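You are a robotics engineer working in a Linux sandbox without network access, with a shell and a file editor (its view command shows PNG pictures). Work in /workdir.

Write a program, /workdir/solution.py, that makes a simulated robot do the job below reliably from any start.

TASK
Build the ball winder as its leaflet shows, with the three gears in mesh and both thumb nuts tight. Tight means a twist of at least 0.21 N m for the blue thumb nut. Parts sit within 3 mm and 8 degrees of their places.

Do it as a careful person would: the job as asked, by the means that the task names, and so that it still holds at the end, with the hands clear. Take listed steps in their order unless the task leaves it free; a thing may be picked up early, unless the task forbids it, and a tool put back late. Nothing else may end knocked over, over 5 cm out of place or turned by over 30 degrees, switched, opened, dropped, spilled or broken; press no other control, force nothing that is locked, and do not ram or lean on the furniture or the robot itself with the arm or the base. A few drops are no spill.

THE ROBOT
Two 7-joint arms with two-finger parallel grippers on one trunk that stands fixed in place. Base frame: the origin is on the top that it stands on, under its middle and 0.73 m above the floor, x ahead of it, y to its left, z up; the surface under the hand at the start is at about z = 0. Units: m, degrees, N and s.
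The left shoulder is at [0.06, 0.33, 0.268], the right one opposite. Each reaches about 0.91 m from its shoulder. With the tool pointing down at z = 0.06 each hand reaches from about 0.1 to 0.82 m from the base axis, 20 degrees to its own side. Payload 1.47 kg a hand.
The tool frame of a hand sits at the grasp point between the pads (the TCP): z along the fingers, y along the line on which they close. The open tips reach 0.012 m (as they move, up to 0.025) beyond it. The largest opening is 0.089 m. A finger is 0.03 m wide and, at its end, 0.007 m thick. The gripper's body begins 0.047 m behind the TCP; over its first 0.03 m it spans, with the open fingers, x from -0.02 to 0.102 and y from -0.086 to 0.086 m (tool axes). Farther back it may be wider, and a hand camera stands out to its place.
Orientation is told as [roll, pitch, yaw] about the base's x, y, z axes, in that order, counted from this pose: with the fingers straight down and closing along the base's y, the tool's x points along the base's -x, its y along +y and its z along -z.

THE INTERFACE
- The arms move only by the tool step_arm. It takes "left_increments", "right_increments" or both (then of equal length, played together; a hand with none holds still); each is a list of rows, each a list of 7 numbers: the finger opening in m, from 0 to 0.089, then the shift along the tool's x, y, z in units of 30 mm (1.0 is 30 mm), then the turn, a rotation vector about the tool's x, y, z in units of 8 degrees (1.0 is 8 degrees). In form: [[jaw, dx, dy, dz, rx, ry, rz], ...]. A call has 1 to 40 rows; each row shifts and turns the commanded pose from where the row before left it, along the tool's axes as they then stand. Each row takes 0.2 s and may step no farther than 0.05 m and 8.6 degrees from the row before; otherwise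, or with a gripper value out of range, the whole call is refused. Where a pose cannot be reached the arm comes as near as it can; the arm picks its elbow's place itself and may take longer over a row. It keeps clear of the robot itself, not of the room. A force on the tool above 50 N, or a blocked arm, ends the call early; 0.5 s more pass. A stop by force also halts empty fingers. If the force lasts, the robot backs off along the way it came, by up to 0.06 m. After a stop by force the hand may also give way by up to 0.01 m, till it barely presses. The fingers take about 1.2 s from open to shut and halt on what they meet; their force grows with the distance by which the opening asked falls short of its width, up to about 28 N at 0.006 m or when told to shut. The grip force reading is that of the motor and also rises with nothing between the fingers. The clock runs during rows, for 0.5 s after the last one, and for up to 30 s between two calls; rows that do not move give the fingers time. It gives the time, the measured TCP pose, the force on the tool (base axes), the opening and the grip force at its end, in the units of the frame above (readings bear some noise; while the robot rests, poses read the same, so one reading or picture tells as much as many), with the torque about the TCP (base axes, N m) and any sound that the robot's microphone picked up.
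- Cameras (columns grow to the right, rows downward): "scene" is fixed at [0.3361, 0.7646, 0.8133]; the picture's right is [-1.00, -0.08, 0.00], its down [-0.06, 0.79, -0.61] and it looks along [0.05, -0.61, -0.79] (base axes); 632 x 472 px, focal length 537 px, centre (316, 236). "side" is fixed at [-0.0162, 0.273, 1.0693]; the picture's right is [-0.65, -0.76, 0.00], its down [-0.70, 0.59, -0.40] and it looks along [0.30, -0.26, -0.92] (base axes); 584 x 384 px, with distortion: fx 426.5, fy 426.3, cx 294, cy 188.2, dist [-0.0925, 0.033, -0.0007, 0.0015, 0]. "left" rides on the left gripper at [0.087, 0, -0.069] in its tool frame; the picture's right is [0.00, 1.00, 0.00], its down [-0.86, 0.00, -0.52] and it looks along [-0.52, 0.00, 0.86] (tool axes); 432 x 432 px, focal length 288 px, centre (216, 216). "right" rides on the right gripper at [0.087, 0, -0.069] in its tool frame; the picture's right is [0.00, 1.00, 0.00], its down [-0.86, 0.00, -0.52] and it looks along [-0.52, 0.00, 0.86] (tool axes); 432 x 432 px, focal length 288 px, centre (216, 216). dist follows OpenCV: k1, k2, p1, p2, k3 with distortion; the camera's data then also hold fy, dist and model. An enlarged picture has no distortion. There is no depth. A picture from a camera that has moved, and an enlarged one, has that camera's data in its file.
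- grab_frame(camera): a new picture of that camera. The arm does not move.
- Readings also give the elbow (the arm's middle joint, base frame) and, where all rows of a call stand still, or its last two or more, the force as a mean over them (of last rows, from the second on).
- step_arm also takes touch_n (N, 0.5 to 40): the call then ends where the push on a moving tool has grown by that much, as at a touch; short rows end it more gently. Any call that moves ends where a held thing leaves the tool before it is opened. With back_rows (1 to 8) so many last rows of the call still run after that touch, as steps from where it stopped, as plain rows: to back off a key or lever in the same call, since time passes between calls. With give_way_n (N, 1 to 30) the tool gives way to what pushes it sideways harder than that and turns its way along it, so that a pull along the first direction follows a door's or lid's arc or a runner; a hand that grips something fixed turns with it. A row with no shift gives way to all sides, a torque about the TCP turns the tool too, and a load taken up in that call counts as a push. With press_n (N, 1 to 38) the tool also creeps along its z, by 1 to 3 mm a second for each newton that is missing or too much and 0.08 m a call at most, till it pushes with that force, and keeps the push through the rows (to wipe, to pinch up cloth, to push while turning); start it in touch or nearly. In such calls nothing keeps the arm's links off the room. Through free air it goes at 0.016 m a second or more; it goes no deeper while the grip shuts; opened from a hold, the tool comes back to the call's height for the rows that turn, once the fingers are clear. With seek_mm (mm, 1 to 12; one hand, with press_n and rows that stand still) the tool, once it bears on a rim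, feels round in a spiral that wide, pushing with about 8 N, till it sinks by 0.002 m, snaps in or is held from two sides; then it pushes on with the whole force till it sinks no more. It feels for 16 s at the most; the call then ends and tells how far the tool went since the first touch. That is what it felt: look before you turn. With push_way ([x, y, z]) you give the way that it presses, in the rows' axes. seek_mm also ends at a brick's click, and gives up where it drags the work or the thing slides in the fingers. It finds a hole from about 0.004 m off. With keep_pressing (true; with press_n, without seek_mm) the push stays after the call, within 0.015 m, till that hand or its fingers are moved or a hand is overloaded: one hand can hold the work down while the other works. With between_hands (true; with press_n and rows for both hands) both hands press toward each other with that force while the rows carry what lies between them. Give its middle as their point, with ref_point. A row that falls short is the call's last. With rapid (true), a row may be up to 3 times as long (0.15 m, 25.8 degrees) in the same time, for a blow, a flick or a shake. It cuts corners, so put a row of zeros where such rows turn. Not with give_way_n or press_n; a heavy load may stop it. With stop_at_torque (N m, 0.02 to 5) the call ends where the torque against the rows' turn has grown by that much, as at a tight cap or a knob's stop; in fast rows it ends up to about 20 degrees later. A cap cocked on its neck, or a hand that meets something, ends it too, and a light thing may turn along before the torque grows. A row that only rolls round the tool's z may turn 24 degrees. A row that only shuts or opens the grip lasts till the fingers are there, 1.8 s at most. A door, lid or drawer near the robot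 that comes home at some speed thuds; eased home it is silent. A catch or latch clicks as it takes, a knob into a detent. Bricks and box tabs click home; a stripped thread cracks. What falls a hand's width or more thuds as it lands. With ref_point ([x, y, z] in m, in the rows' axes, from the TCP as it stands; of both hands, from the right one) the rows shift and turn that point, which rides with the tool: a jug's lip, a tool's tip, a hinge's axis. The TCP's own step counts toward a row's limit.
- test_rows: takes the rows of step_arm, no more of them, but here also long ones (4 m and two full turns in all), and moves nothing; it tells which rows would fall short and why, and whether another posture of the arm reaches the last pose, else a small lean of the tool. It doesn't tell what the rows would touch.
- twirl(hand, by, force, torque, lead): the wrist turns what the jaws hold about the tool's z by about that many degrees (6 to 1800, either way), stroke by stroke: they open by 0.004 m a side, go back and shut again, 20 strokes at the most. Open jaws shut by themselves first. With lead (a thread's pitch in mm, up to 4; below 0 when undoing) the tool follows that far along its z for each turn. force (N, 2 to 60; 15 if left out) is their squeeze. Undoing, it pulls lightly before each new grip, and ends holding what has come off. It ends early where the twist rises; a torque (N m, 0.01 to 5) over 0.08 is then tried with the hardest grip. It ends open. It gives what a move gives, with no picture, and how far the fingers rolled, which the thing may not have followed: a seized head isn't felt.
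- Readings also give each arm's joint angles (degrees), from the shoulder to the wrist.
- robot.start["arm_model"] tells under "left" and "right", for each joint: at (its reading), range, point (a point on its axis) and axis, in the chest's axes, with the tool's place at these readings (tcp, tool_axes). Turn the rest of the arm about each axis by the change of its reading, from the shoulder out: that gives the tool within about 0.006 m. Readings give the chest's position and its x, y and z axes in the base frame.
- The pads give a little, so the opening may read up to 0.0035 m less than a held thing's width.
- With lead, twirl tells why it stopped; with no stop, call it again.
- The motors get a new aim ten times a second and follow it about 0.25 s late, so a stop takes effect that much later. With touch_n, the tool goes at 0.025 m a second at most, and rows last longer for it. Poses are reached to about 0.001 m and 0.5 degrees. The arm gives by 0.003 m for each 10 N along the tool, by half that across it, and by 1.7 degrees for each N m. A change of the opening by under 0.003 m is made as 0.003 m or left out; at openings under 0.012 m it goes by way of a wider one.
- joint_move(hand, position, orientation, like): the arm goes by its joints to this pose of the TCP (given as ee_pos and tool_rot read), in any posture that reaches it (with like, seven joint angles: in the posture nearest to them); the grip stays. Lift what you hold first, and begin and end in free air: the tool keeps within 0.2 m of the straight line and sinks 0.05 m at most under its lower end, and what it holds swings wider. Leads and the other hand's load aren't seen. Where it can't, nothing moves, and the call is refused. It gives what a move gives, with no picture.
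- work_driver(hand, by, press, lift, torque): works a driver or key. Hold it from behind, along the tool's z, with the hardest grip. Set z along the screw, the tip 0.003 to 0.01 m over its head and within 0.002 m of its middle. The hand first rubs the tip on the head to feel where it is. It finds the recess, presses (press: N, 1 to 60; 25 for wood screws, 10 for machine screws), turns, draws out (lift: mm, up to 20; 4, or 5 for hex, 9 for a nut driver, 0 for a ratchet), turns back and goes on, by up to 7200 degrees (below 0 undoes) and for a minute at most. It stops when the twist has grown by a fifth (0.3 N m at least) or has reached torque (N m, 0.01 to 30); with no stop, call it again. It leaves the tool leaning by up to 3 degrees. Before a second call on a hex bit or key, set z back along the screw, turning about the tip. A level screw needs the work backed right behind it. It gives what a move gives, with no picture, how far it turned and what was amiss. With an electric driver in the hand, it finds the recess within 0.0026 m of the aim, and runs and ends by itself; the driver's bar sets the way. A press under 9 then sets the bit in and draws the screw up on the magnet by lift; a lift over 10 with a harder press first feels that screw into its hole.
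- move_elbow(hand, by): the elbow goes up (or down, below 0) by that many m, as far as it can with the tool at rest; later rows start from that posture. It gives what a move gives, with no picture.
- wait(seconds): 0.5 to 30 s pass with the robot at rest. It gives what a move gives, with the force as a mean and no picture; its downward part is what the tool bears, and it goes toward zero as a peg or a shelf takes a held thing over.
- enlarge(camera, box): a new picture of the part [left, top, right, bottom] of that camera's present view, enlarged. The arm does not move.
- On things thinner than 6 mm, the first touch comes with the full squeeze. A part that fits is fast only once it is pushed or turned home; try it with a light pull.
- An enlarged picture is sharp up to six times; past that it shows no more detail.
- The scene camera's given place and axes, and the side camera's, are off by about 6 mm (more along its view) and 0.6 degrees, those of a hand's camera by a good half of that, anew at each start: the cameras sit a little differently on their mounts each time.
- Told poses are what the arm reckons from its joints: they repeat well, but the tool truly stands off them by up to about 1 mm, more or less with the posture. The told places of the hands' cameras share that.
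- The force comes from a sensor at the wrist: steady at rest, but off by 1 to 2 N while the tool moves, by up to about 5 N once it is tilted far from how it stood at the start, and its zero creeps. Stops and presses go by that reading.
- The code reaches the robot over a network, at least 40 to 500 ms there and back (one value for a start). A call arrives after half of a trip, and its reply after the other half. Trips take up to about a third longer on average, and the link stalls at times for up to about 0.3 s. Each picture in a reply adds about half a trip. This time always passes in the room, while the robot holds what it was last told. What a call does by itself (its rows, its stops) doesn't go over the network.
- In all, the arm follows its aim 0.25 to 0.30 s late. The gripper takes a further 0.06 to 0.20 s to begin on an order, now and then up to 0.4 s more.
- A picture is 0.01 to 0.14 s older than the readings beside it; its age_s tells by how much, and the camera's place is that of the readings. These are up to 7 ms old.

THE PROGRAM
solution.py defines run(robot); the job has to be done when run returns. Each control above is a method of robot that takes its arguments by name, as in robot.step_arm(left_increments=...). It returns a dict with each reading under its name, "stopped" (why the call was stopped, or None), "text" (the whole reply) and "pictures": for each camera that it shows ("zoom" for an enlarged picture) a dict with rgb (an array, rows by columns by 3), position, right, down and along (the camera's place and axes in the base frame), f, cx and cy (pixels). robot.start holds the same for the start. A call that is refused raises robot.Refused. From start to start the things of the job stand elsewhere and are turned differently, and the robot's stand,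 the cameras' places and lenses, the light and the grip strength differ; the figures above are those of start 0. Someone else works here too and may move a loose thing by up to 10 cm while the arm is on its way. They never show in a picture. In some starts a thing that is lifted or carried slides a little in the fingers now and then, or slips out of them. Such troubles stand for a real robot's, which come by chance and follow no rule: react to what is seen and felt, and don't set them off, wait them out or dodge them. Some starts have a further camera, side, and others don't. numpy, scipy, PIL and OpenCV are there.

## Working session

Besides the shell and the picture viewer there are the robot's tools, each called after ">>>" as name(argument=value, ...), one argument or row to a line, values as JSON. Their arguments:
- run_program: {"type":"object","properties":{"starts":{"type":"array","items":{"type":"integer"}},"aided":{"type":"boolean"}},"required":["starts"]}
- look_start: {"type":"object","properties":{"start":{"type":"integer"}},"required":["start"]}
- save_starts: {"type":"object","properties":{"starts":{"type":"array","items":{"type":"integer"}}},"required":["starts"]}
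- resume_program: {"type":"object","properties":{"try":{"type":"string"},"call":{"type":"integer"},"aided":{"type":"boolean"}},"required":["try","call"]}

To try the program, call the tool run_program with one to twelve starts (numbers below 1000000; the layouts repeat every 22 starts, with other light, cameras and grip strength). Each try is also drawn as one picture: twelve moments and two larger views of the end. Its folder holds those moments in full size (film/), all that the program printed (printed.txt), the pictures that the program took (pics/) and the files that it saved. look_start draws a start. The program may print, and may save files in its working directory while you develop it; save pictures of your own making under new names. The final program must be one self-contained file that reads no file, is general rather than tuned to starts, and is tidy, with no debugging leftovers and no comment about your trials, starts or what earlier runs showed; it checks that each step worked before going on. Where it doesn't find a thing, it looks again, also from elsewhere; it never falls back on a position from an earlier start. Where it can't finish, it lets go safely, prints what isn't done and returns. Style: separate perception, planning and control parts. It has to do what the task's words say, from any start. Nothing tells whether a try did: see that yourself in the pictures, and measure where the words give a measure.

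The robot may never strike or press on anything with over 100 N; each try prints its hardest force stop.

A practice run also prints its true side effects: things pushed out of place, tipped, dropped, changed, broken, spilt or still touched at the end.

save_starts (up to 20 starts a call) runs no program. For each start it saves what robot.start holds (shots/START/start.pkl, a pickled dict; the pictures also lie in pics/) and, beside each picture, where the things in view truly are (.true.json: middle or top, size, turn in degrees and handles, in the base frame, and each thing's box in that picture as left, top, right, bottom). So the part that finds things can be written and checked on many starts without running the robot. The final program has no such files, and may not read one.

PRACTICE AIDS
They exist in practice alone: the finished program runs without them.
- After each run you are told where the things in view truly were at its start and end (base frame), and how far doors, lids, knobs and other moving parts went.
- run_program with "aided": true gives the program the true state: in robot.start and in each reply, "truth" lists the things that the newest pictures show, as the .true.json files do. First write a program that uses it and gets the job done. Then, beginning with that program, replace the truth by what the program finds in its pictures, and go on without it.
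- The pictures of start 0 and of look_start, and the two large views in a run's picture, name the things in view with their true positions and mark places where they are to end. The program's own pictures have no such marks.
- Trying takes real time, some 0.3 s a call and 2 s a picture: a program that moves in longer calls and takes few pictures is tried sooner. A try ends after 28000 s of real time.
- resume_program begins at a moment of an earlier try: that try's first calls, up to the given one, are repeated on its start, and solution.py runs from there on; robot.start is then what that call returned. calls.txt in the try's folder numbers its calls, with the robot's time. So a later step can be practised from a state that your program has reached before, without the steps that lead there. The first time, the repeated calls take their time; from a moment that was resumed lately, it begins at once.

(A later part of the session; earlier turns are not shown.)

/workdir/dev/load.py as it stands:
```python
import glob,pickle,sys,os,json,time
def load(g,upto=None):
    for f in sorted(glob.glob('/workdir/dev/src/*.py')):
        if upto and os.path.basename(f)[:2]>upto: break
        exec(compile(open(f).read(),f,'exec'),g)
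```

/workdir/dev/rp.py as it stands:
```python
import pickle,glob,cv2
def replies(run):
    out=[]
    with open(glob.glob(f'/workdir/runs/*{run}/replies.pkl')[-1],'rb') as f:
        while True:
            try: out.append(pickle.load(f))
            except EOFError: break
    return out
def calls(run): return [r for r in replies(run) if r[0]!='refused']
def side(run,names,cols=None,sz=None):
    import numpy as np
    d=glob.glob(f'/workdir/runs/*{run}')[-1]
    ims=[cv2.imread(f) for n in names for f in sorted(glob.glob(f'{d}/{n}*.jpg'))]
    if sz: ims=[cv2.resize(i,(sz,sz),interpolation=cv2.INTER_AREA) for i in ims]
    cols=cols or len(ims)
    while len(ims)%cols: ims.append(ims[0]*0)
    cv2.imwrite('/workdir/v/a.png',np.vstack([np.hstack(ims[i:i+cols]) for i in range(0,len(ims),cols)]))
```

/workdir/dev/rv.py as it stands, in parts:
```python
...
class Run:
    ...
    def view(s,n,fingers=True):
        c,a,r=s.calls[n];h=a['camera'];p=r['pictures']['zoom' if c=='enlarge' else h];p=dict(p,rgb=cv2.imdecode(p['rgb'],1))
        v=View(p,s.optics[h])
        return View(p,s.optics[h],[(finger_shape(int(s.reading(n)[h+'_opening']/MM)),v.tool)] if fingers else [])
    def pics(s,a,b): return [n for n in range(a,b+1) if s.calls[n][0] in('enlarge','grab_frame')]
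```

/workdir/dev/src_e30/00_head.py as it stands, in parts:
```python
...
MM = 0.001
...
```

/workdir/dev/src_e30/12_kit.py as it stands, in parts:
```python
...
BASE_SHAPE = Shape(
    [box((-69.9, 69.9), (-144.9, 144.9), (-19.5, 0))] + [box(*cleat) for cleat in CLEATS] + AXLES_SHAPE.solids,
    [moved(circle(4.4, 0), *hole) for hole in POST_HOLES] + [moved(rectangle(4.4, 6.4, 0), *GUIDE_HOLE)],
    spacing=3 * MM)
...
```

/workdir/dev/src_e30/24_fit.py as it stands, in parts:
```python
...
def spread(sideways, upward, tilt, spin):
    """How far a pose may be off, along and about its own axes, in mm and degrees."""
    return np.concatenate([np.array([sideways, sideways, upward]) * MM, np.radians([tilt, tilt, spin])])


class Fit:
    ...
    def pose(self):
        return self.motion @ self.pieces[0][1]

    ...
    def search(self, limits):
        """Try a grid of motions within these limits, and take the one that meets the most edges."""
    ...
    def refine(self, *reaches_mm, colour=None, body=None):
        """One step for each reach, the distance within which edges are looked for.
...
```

```bash
cd /workdir/dev; cat src/30_find.py; cat rv.py
```

```text
GOOD_SCORE, FAIR_SCORE = 0.45, 0.3


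@dataclass
class Sighting:
    """A pose that explains some pictures, and how well it does, from 0 to 1."""
    pose: np.ndarray
    score: float
    support: float = 0.0        # the share of its edges that the pictures show


def resting_turns(kind, tilt):
    """Orientations in which the part may lie with its axis tilted this much."""
    headings = (0,) if tilt in (0, 180) else range(0, 360, 18 if tilt > 30 else 45)
    if kind.teeth:
        spins = np.linspace(0, 360 / kind.teeth, 6 if tilt == 0 else 3 if tilt < 30 else 1, endpoint=False)
    else:
        spins = np.arange(0, max(kind.period, 1), 15 if tilt < 30 else 90)
    return [turn(EZ, h) @ turn(EY, tilt) @ turn(EZ, spin - h * (tilt < 30))
            for h in headings for spin in spins]


class SilhouetteSearch:
    """Slides a part's silhouette over the patches of its colour round a place in several views."""
    CELL = 1.2 * MM

    def __init__(self, kind, place, radius, views, screens, ground):
        self.shape, self.body, self.place, self.ground = kind.shape, kind.body, place, ground
        self.half = int(1.4 * kind.body.reach / self.CELL)
        self.slack = int((1.3 * radius + 0.02 + 0.6 * kind.body.reach) / self.CELL)
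        steps = np.arange(-radius, radius + MM, 1.5 * MM)
        self.grid = np.array(list(itertools.product(place[0] + steps, place[1] + steps,
                                                    np.array(kind.perches) * MM)))
        self.patches = [self._patch(view, kind.colour, screens) for view in views]

    def _patch(self, view, colour, screens):
        zoom = 1 / (view.scale(self.place) * self.CELL)
        evidence = (view.likeness(colour) - 0.5) * view.free(screens, self.ground(self.place))
        evidence = cv2.GaussianBlur(evidence, (0, 0), 0.4 / zoom)
        side = 2 * (self.half + self.slack) + 1
        corner = side // 2 - zoom * view.project(self.place)
        return view, zoom, cv2.warpAffine(evidence, np.column_stack([zoom * np.eye(2), corner]), (side, side))

    def best_pose(self, matrix):
        """The best resting pose with this orientation, and its evidence."""
        corners = (self.body.corners - self.body.middle) @ matrix.T
        feet = (self.shape.corners - self.body.middle) @ matrix.T
        feet = feet[feet[:, 2] < feet[:, 2].min() + BOARD_LEVEL]
        feet = feet[::len(feet) // 60 + 1]
        heights = (self.ground(self.grid[:, None] + feet) - feet[:, 2]).max(1)
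        middles = self.grid + heights[:, None] * EZ
        reference = np.append(self.place[:2], np.median(heights))
        total = np.zeros(len(middles))
        for view, zoom, patch in self.patches:
            pixels = (view.project(reference + corners) - view.project(reference)) * zoom + self.half
            stamp = np.zeros((2 * self.half + 1,) * 2, np.uint8)
            for solid in np.split(pixels, np.cumsum([len(s) for s in self.body.solids[:-1]])):
                paint_hull(stamp, solid)
            sums = cv2.matchTemplate(patch, stamp.astype(np.float32), cv2.TM_CCORR)
            at = (view.project(middles) - view.project(self.place)) * zoom + self.slack
            at = np.clip(at.round().astype(int), 0, 2 * self.slack)
            total += sums[at[:, 1], at[:, 0]]
        best = total.argmax()
        return make_pose(middles[best] - matrix @ self.body.middle, matrix), total[best]


def edge_support(shape, pose, views, screens):
    return Fit(shape, pose, views, spread(1, 1, 1, 1), screens).refine(0.5).support


def hole_evidence(shape, pose, views, screens):
    """From -1 to 1: how well the views show the holes that they ought to."""
    met = []
    for view in views:
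        edges = expected_edges(view, shape, pose, screens_before(view, shape, pose, screens))
        if shape.on_rim[edges.index].any():
            confidence = find_edges(view, edges, max(2.0, 0.8 * MM * view.scale(pose[:3, 3])))[1]
            met += list(confidence[shape.on_rim[edges.index]])
    return (2 * sum(met) - len(met)) / (len(met) + 20)


def colour_share(kind, pose, views, screens):
    """How much of the part's silhouette has its colour, and how much of a band around it."""
    inside, around, ground = [], [], apply(pose, kind.body.corners)[:, 2].min()
    for view in views:
        free, likeness = view.free(screens, ground), view.likeness(kind.colour)
        covered = view.mask(screens_before(view, kind.shape, pose, screens), 1.5 * MM, ground + 5 * MM)
        body = view.mask([(kind.body, pose)])
        near, far = (view.mask([(kind.shape, pose)], grow) for grow in (1.5 * MM, 5 * MM))
        inside.append(likeness[body & ~covered])
        around.append(likeness[far & ~near & free])
    return tuple(float(np.concatenate(shares + [[0]]).mean()) for shares in (inside, around))


def settle(kind, pose, views, screens, doubt, reach=3.0):
    """Fit a part to the views from a guess that is good to about reach mm, and rate the result."""
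    doubt = doubt if kind.period else np.append(doubt[:5], 1e-6)
    coarse, fine = ([r for r in reaches if r <= reach] for reaches in ((5, 4, 3, 2.5, 2), (1, 1, 0.7, 0.5)))
    fit = Fit(kind.shape, pose, views, doubt, screens)
    fit.refine(*coarse, colour=kind.colour, body=kind.body)
    fit.search(np.minimum(2 * doubt, spread(1.5, 1.5, 0, 0))).refine(*fine)
    lying = abs(pose[2, 2]) < 0.5
    for slide in (0, 5, -5, 10, -10)[:5 if lying else 1] if coarse else ():
        if fit.support < 0.55:
            guess = pose @ make_pose(slide * MM * EZ)
            plain = Fit(kind.shape, guess, views, doubt, screens).refine(*coarse, *fine)
            fit = max(fit, plain, key=lambda f: f.support)
    inside, around = colour_share(kind, fit.pose, views, screens)
    return Sighting(fit.pose, float(np.sqrt(fit.support) * max(inside - around, 0)), fit.support)


def turned_to_marker(kind, pose, views, screens):
    """A gear turned by whole teeth to where the views speak most for its marker, or least against it."""
    def evidence(teeth):
        fit = Fit(kind.marker, spun(pose, pitch * teeth), views, spread(1, 1, 1, 1), screens).refine(0.5)
        return (fit.support - 0.35) * fit.seen - 3 * MM * min(abs(teeth), 3)

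    pitch = 360 / kind.teeth
    count = round(kind.period / pitch)
    return spun(pose, pitch * max(np.arange(count) - count // 2, key=evidence))


def settle_turned(kind, pose, views, screens, doubt, reach):
    """Fit a part as settle does; a gear, or a guide that lies, may also have been turned by any angle."""
    found = settle(kind, pose, views, screens, doubt, reach)
    for quarter in (1, -1, 2) if kind.teeth else ():
        if found.support < 0.6:
            other = settle(kind, spun(pose, quarter * 90 / kind.teeth), views, screens, doubt, reach)
            found = max(found, other, key=lambda sighting: sighting.support)
    if kind is GUIDE and found.score > 0.1 and found.pose[2, 2] < 0.8:
        others = [settle(kind, spun(found.pose, roll), views, screens, doubt, reach) for roll in range(0, 180, 30)]
        found = max(found, *others, key=lambda sighting: sighting.support)
    if kind.marker and found.score > 0:
        pose = turned_to_marker(kind, found.pose, views, screens)
        found = settle(kind, pose, views, screens, spread(1, 1, 2, 2), 0.7)
    return found


def views_of(place, views, most=4):
    """The views that show a place best, none of them hidden there."""
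    def off_centre(view):
        return distance(view.project(place), view.size / 2)

    def shows(view):
        pixel = view.project(place)
        return view.inside(pixel, 4) and not view.hidden[int(pixel[1]), int(pixel[0])]

    return sorted(filter(shows, views), key=off_centre)[:most]


def locate(kind, place, radius, views, screens, ground, tilts=None, sure=0.62):
    """The best explanation of the views by a part that rests round a place, with one of some tilts."""
    search = SilhouetteSearch(kind, place, radius, views, screens, ground)
    guesses = []
    for tilt in tilts or kind.rests:
        ranked = sorted((search.best_pose(m) for m in resting_turns(kind, tilt)), key=lambda g: -g[1])
        lead = ranked[0][0]
        axis = 0 if kind.period == 360 and not kind.teeth else 2
        rivals = [g for g in ranked if angle_between(g[0][:3, axis], lead[:3, axis]) > 70]
        guesses.append((tilt, ranked[:1] + rivals[:1]))
    most = max(family[0][1] for _, family in guesses)
    best = Sighting(guesses[0][1][0][0], 0.0)
    for tilt, family in guesses:
        doubt = spread(4, 0.5, 0.7, 10) if tilt in (0, 180) else spread(4, 4, 8, 10)
        for pose, evidence in family:
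            if evidence > max(0.6 * most - 10, 0):
                found = settle(kind, pose, views, screens, doubt)
                found.score *= 0.75 if found.pose[2, 2] < -0.5 else 1
                best = max(best, found, key=lambda sighting: sighting.score)
        if best.score > sure:
            break
    return settle_turned(kind, best.pose, views, screens, spread(1, 1, 2, 2), 0.7) if kind.marker else best


def fit_in_hand(kind, view, in_hand, depth, screens):
    """The pose of a part between the pads, or None if the view does not show it well enough.

    The pads hold it at a depth along the fingers; it may have slid and turned a little.
    """
    pads, guess = view.tool @ make_pose(depth * EZ), view.tool @ in_hand
    doubt = np.array([1 * MM, 1 * MM, 2 * MM, *np.radians([0.7, 3, 1.5 if kind.period else 0.3])])

    def fit_from(pose, slack=1):
        return Fit(kind.shape, pose, [view], slack * doubt, screens, pads, wobble=0)

    def nearby(pose):
        return fit_from(pose).search(spread(2, 3, 0, 0)).refine(1, 1, 0.7, 0.5, 0.3)

    def slid(pose):
        return nearby(fit_from(pose, 4).search(np.array([8 * MM, 0, 12 * MM, 0, 0.1, 0])).refine(2, 1.5, 1).pose)

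    def tipped(angle):
        return turned(guess, turn(pads[:3, 1], angle), pads[:3, 3])

    spins = [spun(guess, a * 90 / kind.teeth) for a in (1, -1, 2)] if kind.teeth else []
    trials = ([(nearby, pose, 0.75) for pose in (*spins, tipped(4), tipped(-4))]
              + [(slid, pose, 0.58) for pose in (guess, *spins, *map(tipped, (10, -10, 20, -20, 35, -35)))])
    best = nearby(guess)
    for method, pose, enough in trials:
        if best.support < enough:
            fit = method(pose)
            chance = 0.03 + 0.004 * angle_between(fit.pose[:3, 2], best.pose[:3, 2]) + 4 * MM / (fit.seen + MM)
            best = fit if fit.support > best.support + chance else best
    if kind is CRANK_GEAR:
        best = nearby(turned_to_marker(kind, best.pose, [view], screens))
    unscreened = Fit(kind.shape, best.pose, [view], doubt).refine(0.5)
    return best.pose if best.support > 0.4 and best.seen > 0.5 * unscreened.seen else None


class GroundMap:
    """What the views say about each spot of the bench; ground gives the level under any points."""

    def __init__(self, frame, xs, ys, cell, ground):
        self.cell = cell
        x, y = np.meshgrid(np.arange(*xs, cell), np.arange(*ys, cell), indexing="ij")
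        self.points = apply(frame, np.stack([x, y, np.zeros_like(x)], -1))
        self.points[..., 2] = np.maximum(ground(self.points), MAT_LEVEL)

    def likeness(self, material, height, views, screens=()):
        """The mean likeness at a height over the ground, less where few views see a spot, and their number."""
        total, count = np.zeros((2, *self.points.shape[:2]), np.float32)
        for view in views:
            pixels = view.project(self.points + height * EZ)
            inside, likeness = view.inside(pixels), sample(view.likeness(material), pixels)
            for level in np.unique(self.points[inside, 2]):
                free = view.free(screens, level, 2 * MM).astype(np.float32)
                seen = sample(free, pixels) * (inside & (self.points[..., 2] == level))
                total += seen * likeness
                count += seen
        return total / (count + 0.5), count

    def likely_places(self, kind, views, screens):
        """Places where the colour and size of a patch suit the part, the likeliest first."""
        height = min(kind.body.middle[2], 25 * MM)
        likeness = self.likeness(kind.colour, height, views, screens)[0]
        size = max(kind.body.high[0], 8 * MM) / self.cell
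        peaks = cv2.GaussianBlur(likeness, (0, 0), 0.55 * size) - cv2.GaussianBlur(likeness, (0, 0), 1.8 * size)
        while peaks.max() > 0.08:
            index = np.unravel_index(peaks.argmax(), peaks.shape)
            yield self.points[index] + height * EZ
            cv2.circle(peaks, (int(index[1]), int(index[0])), int(size + 6 * MM / self.cell), 0, -1)


def find_base(view):
    """The pose of the board-sized gap in the mat, or None.  The cleats hold the base with its holes to the front."""
    bench = GroundMap(np.eye(4), (0.0, 0.8), (-0.6, 0.6), 4 * MM, lambda points: BOARD_LEVEL)
    mat, seen = bench.likeness("mat", 0, [view])
    evidence = (0.5 - 1.5 * mat) * seen
    spots = np.moveaxis(np.indices((101, 101)) - 50, 0, -1) * bench.cell
    guesses = []
    for yaw in range(-90, 90, 4):
        outside = beyond(BOARD_AREA, make_pose(matrix=turn(EZ, yaw)), np.dstack([spots, 0 * spots[..., 0]]))
        stamp = (outside < 0) - 2.0 * ((outside > 10 * MM) & (outside < 35 * MM))
        sums = cv2.filter2D(evidence, -1, stamp / np.abs(stamp).sum(), borderType=cv2.BORDER_CONSTANT)
        index = np.unravel_index(sums.argmax(), sums.shape)
        guesses.append((sums[index], yaw, bench.points[index]))
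    _, yaw, middle = max(guesses, key=lambda guess: guess[0])
    fit = Fit(BASE_SHAPE, make_pose(middle, turn(EZ, yaw)), [view], spread(10, 8, 0.1, 5))
    if fit.refine(12, 10, 8, 6, 4, colour="mat").refine(3, 2, 1).support < 0.4:
        return None
    return make_pose([*fit.pose[:2, 3], BOARD_LEVEL], turn(EZ, heading(fit.pose[:3, 0])))


def calibrate(optics, views):
    """Fit the base and the camera's mount together.  Returns whether that worked."""
    random = np.random.default_rng(0)
    for attempt in range(8):
        fit = Fit(BASE_SHAPE, optics.base, views, spread(20, 3, 0.1, 5), calibrating=True)
        fit.values[6:9] = random.normal(0, 2 * MM, 3) * (attempt > 0)
        fit.refine(20, 16, 12, 10, 8, 6, 4, 3, colour="mat").refine(2, 2, 1.5, 1, 1, 0.7, 0.5, 0.5)
        if fit.support > 0.65:
            optics.mount_error, optics.base = optics.mount_error @ fit.mount_change, fit.pose
            views = [view.renewed() for view in views]
            optics.balance_on_mat(views)
            note('axles', edge_support(AXLES_SHAPE, optics.base, views, []), edge_support(AXLES_SHAPE, spun(optics.base, 180), views, []))  #DBG
            return edge_support(AXLES_SHAPE, optics.base, views, []) > 0.3
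    return False
# rebuild the Views of a run from replies.pkl
from load import *; load(globals()); exec(open('/workdir/dev/dbg.py').read())
import rp,re
np.set_printoptions(precision=2,suppress=True,linewidth=170)
def parse(s):
    m=re.search(r'\(([-\d.]+) ([-\d.]+) ([-\d.]+)\) tilt ([-\d.]+)@([-\d.]+) yaw ([-\d.]+)',s);x,y,z,t,h,yaw=map(float,m.groups())
    R=swing(EZ,turn(EZ,h)@turn(EY,t)@EZ) if t>1e-6 else np.eye(3)
    best=min(np.arange(-180,180,0.05),key=lambda a:abs(wrap(heading(R@[np.cos(np.radians(a)),np.sin(np.radians(a)),0])-yaw)))
    return make_pose(np.array([x,y,z])*MM,R@turn(EZ,best))
class Run:
    def __init__(s,run):
        s.dir=glob.glob(f'/workdir/runs/*{run}')[-1]; s.calls=rp.calls(run); s.notes=open(s.dir+'/notes.txt').read().splitlines()
        s.optics={}
        if os.path.exists(s.dir+'/optics.pkl'):
            for h,(m,g,b) in pickle.load(open(s.dir+'/optics.pkl','rb')).items(): s.optics[h]=Optics(m,g,b)
        else:
          for l in s.notes:
            if ' calibrated ' in l:
                h=l.split()[2];a,b=re.findall(r'\([^)]*\) tilt \S+ yaw \S+',l);s.optics[h]=Optics(parse(b),np.ones(3),parse(a))
    def reading(s,n):
        while 'left_ee_pos' not in s.calls[n][2]: n-=1
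        return s.calls[n][2]
    def view(s,n,fingers=True):
        c,a,r=s.calls[n];h=a['camera'];p=r['pictures']['zoom' if c=='enlarge' else h];p=dict(p,rgb=cv2.imdecode(p['rgb'],1))
        v=View(p,s.optics[h])
        return View(p,s.optics[h],[(finger_shape(int(s.reading(n)[h+'_opening']/MM)),v.tool)] if fingers else [])
    def pics(s,a,b): return [n for n in range(a,b+1) if s.calls[n][0] in('enlarge','grab_frame')]
```

```bash
cd /workdir/dev; cat > t_lens.py <<'EOF'
from rv import *
import sys
class LensFit(Fit):
    def __init__(s,*a,sd=(0.02,),**k):
        super().__init__(*a,**k)
        s.n=len(s.prior); s.f0=[v.f for v in s.views]; s.c0=[v.centre.copy() for v in s.views]
        s.prior=np.concatenate([s.prior,np.array(sd)**-2.0]); s.values=np.zeros(len(s.prior)); s.m=len(sd)
    def _edges(s,body=None):
        for v,f,c in zip(s.views,s.f0,s.c0):
            v.f=f*(1+s.values[s.n])
        yield from super()._edges(body)
    def _rows(s,number,edges):
        rows=super()._rows(number,edges); v=s.views[number]
        rows[:,s.n]=((edges.pixels-v.centre)*edges.normals).sum(1)
        return rows
def calib_calls(R,h):
    ends={l.split()[2]:int(l.split()[0][1:]) for l in R.notes if ' calibrated ' in l}
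    e=ends[h]; ps=[n for n in R.pics(1,e) if R.calls[n][1]['camera']==h]
    return ps
if __name__=='__main__':
  for run in sys.argv[1:]:
    R=Run(run)
    for h in('left','right'):
        ps=calib_calls(R,h)[-9:]
        views=[R.view(n) for n in ps]
        f=LensFit(BASE_SHAPE,R.optics[h].base,views,spread(20,3,0.1,5),calibrating=True)
        f.prior[8]=(20*MM)**-2
        f.refine(2,2,1.5,1,1,0.7,0.5,0.5,0.5)
        print(run,h,len(ps),'sup %.2f'%f.support,'mount z %.1f -> %.1f (sd %.1f)'%(R.optics[h].mount_error[2,3]/MM,(R.optics[h].mount_error@f.mount_change)[2,3]/MM,f.errors[8]/MM),'focal %.2f%% sd %.2f'%(100*f.values[f.n],100*f.errors[f.n]),'base z %.1f'%(f.pose[2,3]/MM),flush=True)
EOF
python3 t_lens.py 036_start202 036_start203 036_start204 036_start206 036_start208 036_start209 036_start212 036_start214
```

```text
036_start202 left 9 sup 0.82 mount z 1.0 -> 2.1 (sd 0.8) focal -0.49% sd 0.26 base z 29.4
036_start202 right 9 sup 0.83 mount z 2.5 -> 3.4 (sd 0.7) focal -0.40% sd 0.25 base z 29.2
036_start203 left 7 sup 0.86 mount z -5.1 -> -4.4 (sd 0.8) focal -0.33% sd 0.25 base z 28.8
036_start203 right 7 sup 0.79 mount z -4.3 -> -2.9 (sd 0.9) focal -0.59% sd 0.30 base z 28.5
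036_start204 left 9 sup 0.83 mount z 3.3 -> 3.9 (sd 0.7) focal -0.24% sd 0.25 base z 29.5
036_start204 right 9 sup 0.85 mount z 5.3 -> 6.0 (sd 0.7) focal -0.31% sd 0.25 base z 28.7
036_start206 left 9 sup 0.83 mount z -3.2 -> -2.3 (sd 0.8) focal -0.40% sd 0.26 base z 30.0
036_start206 right 9 sup 0.86 mount z 9.0 -> 9.4 (sd 0.7) focal -0.15% sd 0.25 base z 28.9
036_start208 left 9 sup 0.79 mount z -13.0 -> -12.2 (sd 0.8) focal -0.37% sd 0.26 base z 30.2
036_start208 right 9 sup 0.86 mount z -2.4 -> -1.4 (sd 0.7) focal -0.39% sd 0.23 base z 28.5
036_start209 left 9 sup 0.84 mount z -3.9 -> -2.4 (sd 0.7) focal -0.64% sd 0.25 base z 30.0
036_start209 right 9 sup 0.84 mount z -0.1 -> 0.7 (sd 0.7) focal -0.31% sd 0.24 base z 28.5
036_start212 left 9 sup 0.82 mount z -1.3 -> -0.3 (sd 0.8) focal -0.42% sd 0.26 base z 29.6
036_start212 right 9 sup 0.87 mount z 9.7 -> 10.4 (sd 0.7) focal -0.29% sd 0.24 base z 29.4
036_start214 left 9 sup 0.83 mount z 0.1 -> 0.7 (sd 0.8) focal -0.28% sd 0.25 base z 29.5
036_start214 right 9 sup 0.82 mount z 2.1 -> 2.9 (sd 0.7) focal -0.38% sd 0.26 base z 29.4
```

```bash
cd /workdir/runs; for d in 036_* 03[0-3]_*; do echo -n "$d: "; python3 - <<EOF
import re
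L=open('$d/notes.txt').read().splitlines()
import numpy as np
h=None;res={'left':[],'right':[]};sg={'left':[],'right':[]}
for i,l in enumerate(L):
    m=re.search(r' plan .* (left|right) ',l)
    if m:h=m.group(1)
    if ' gripped ' in l and i+1<len(L) and ' in hand ' in L[i+1]:
        m=re.search(r'\(([-\d.]+) ([-\d.]+) ([-\d.]+)\)',L[i+1])
        if m: res[h].append(float(m.group(3)))
    m=re.search(r' sight support \S+ \[(\S+) +(\S+) +(\S+)\]',l)
    if m: sg[h].append(float(m.group(3)))
print({k:(len(v),round(float(np.median(v)),2) if v else None, round(float(np.median(sg[k])),2) if sg[k] else None) for k,v in res.items()})
EOF
done
```

```text
036_start202: {'left': (9, -0.84, 0.16), 'right': (10, -0.39, -0.08)}
036_start203: {'left': (14, -0.7, 0.27), 'right': (4, -0.77, -0.29)}
036_start204: {'left': (5, -0.84, 0.97), 'right': (12, -0.42, 0.02)}
036_start206: {'left': (7, -0.82, 0.69), 'right': (10, -0.26, 0.08)}
036_start208: {'left': (11, 2.94, 1.38), 'right': (4, -0.12, 0.35)}
036_start209: {'left': (11, -0.76, 0.83), 'right': (9, -0.5, -0.08)}
036_start212: {'left': (7, -0.8, 0.06), 'right': (10, -0.28, 0.12)}
036_start214: {'left': (8, -0.79, 0.29), 'right': (9, -0.67, -0.22)}
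030_start11: {'left': (12, -1.01, 0.61), 'right': (8, -0.42, 0.12)}
030_start12: {'left': (9, -0.81, 0.01), 'right': (9, -0.43, 0.04)}
030_start15: {'left': (13, -0.82, -0.88), 'right': (9, -0.38, -0.08)}
030_start16: {'left': (8, -0.34, 0.05), 'right': (9, -0.67, -0.18)}
030_start21: {'left': (10, -0.89, 0.35), 'right': (13, -0.31, 0.24)}
030_start4: {'left': (3, -1.31, 1.09), 'right': (4, -0.39, -0.11)}
030_start5: {'left': (15, -0.82, -0.14), 'right': (3, -0.63, -0.12)}
030_start7: {'left': (9, -0.55, 0.52), 'right': (9, 0.02, -0.12)}
031_start18: {'left': (9, -0.86, 0.82), 'right': (16, -0.34, 0.04)}
031_start4: {'left': (11, -1.1, 0.7), 'right': (12, -0.68, -0.3)}
031_start44: {'left': (7, -0.75, -0.59), 'right': (5, -0.32, 0.17)}
031_start45: {'left': (7, -0.77, 0.06), 'right': (6, -0.24, -0.04)}
031_start50: {'left': (3, -0.37, -0.27), 'right': (6, -0.07, 0.59)}
031_start56: {'left': (11, -0.54, 1.49), 'right': (13, -0.37, 0.04)}
032_start4: {'left': (1, -1.29, 1.15), 'right': (0, None, None)}
032_start44: {'left': (1, -0.72, -0.29), 'right': (0, None, None)}
032_start45: {'left': (1, -0.6, 0.01), 'right': (0, None, None)}
032_start50: {'left': (1, -0.45, 0.23), 'right': (0, None, None)}
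032_start57: {'left': (0, None, None), 'right': (1, -0.44, 0.33)}
032_start59: {'left': (1, -0.53, 0.52), 'right': (0, None, None)}
033_start4: {'left': (11, -1.11, 1.5), 'right': (20, -0.27, -0.1)}
033_start44: {'left': (11, -0.73, -0.42), 'right': (11, -0.51, -0.04)}
033_start45: {'left': (15, -0.93, -0.07), 'right': (14, -0.11, 0.09)}
033_start50: {'left': (5, -0.35, 0.24), 'right': (13, -0.27, 0.69)}
033_start57: {'left': (6, -0.95, -0.03), 'right': (6, -0.33, -0.03)}
033_start59: {'left': (7, -0.7, 0.9), 'right': (3, -0.23, -0.15)}
```

```bash
cd /workdir/runs/036_start208; python3 -c "
import cv2,numpy as np
fs=['o0145_held.jpg','o0153_sight.jpg','o0154_held.jpg','o0162_held.jpg','o0436_held.jpg','o0576_held.jpg']
ims=[cv2.resize(cv2.imread(f),(600,600)) for f in fs]
cv2.imwrite('/tmp/m.png',np.vstack([np.hstack(ims[:3]),np.hstack(ims[3:])]))"
```

```text
(no output)
```

View /tmp/m.png

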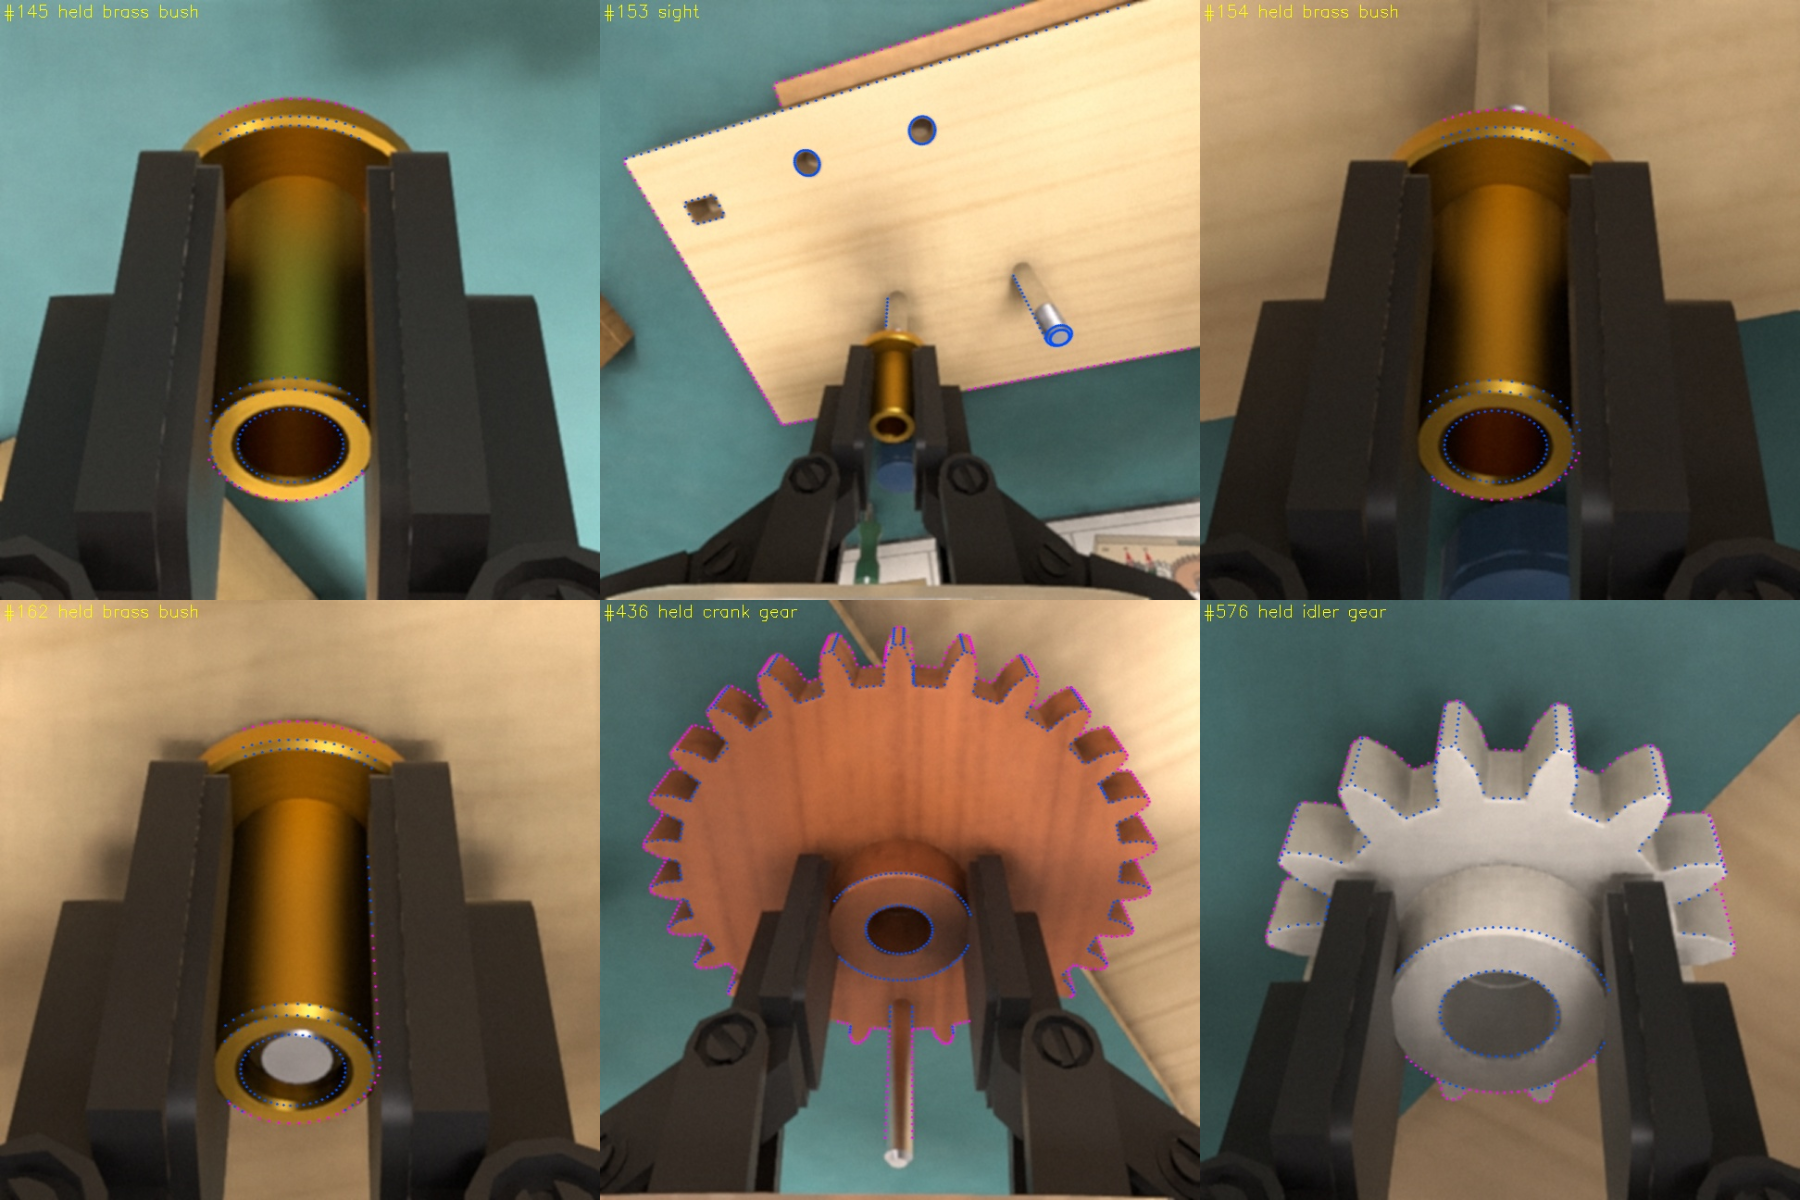

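```bash
cd /workdir/runs; python3 -c "
import cv2,numpy as np
fs=['036_start208/pics/000_left.png','036_start214/pics/000_left.png','036_start212/pics/000_right.png','036_start203/pics/000_left.png','036_start208/pics/000_right.png','036_start204/pics/000_right.png']
ims=[cv2.resize(cv2.imread(f),(600,600)) for f in fs]
cv2.imwrite('/tmp/m.png',np.vstack([np.hstack(ims[:3]),np.hstack(ims[3:])]))"; grep -n "def finger_shape" -A32 /workdir/dev/src/*.py | cut -d- -f2- | cut -c1-170
```

```text
/workdir/dev/src/52_clear.py:65:def finger_shape(opening_mm):
66-    palm = box((-27, 27), (-52, 52), (-60, -45))
67-    return Shape(finger_solids(opening_mm * MM) + [palm], spacing=20 * MM)
68-
69-
70-@functools.cache
71-def ball_shape(radius_mm):
72-    angles = np.radians([-75, -45, -15, 15, 45, 75])
73-    profile = zip(1.04 * radius_mm * np.sin(angles), 1.08 * radius_mm * np.cos(angles))
74-    return Shape([lathe(*profile, count=10)], spacing=50 * MM)
75-
76-
77-class Obstacles:
78-    """Boxes, cylinders and balls, for signed distances."""
79-
80-    def __init__(self, blocks):
81-        self.blocks = list(blocks)
82-        to_local = np.array([inverse(b.pose) for b in self.blocks], np.float32)
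83-        self.axes, self.offsets = to_local[:, :3, :3], to_local[:, :3, 3]
84-        self.halves = np.array([b.half for b in self.blocks], np.float32)
85-        self.round = np.array([b.round for b in self.blocks])
86-        self.padding = np.array([b.padding for b in self.blocks], np.float32)
87-
88-    def distances(self, points, which=slice(None)):
89-        """Distance from each point (rows) to each block (columns)."""
90-        axes, is_round = self.axes[which], self.round[which]
91-        local = points.astype(np.float32) @ axes.reshape(-1, 3).T + self.offsets[which].ravel()
92-        x, y, z = (np.abs(local[:, i::3]) for i in range(3))
93-        half = self.halves[which]
94-        x = np.where(is_round, np.sqrt(x * x + y * y), x) - half[:, 0]
95-        y = np.where(is_round, -1, y - half[:, 1])
96-        z = z - half[:, 2]
97-        outside = np.sqrt(np.maximum(x, 0) ** 2 + np.maximum(y, 0) ** 2 + np.maximum(z, 0) ** 2)
```

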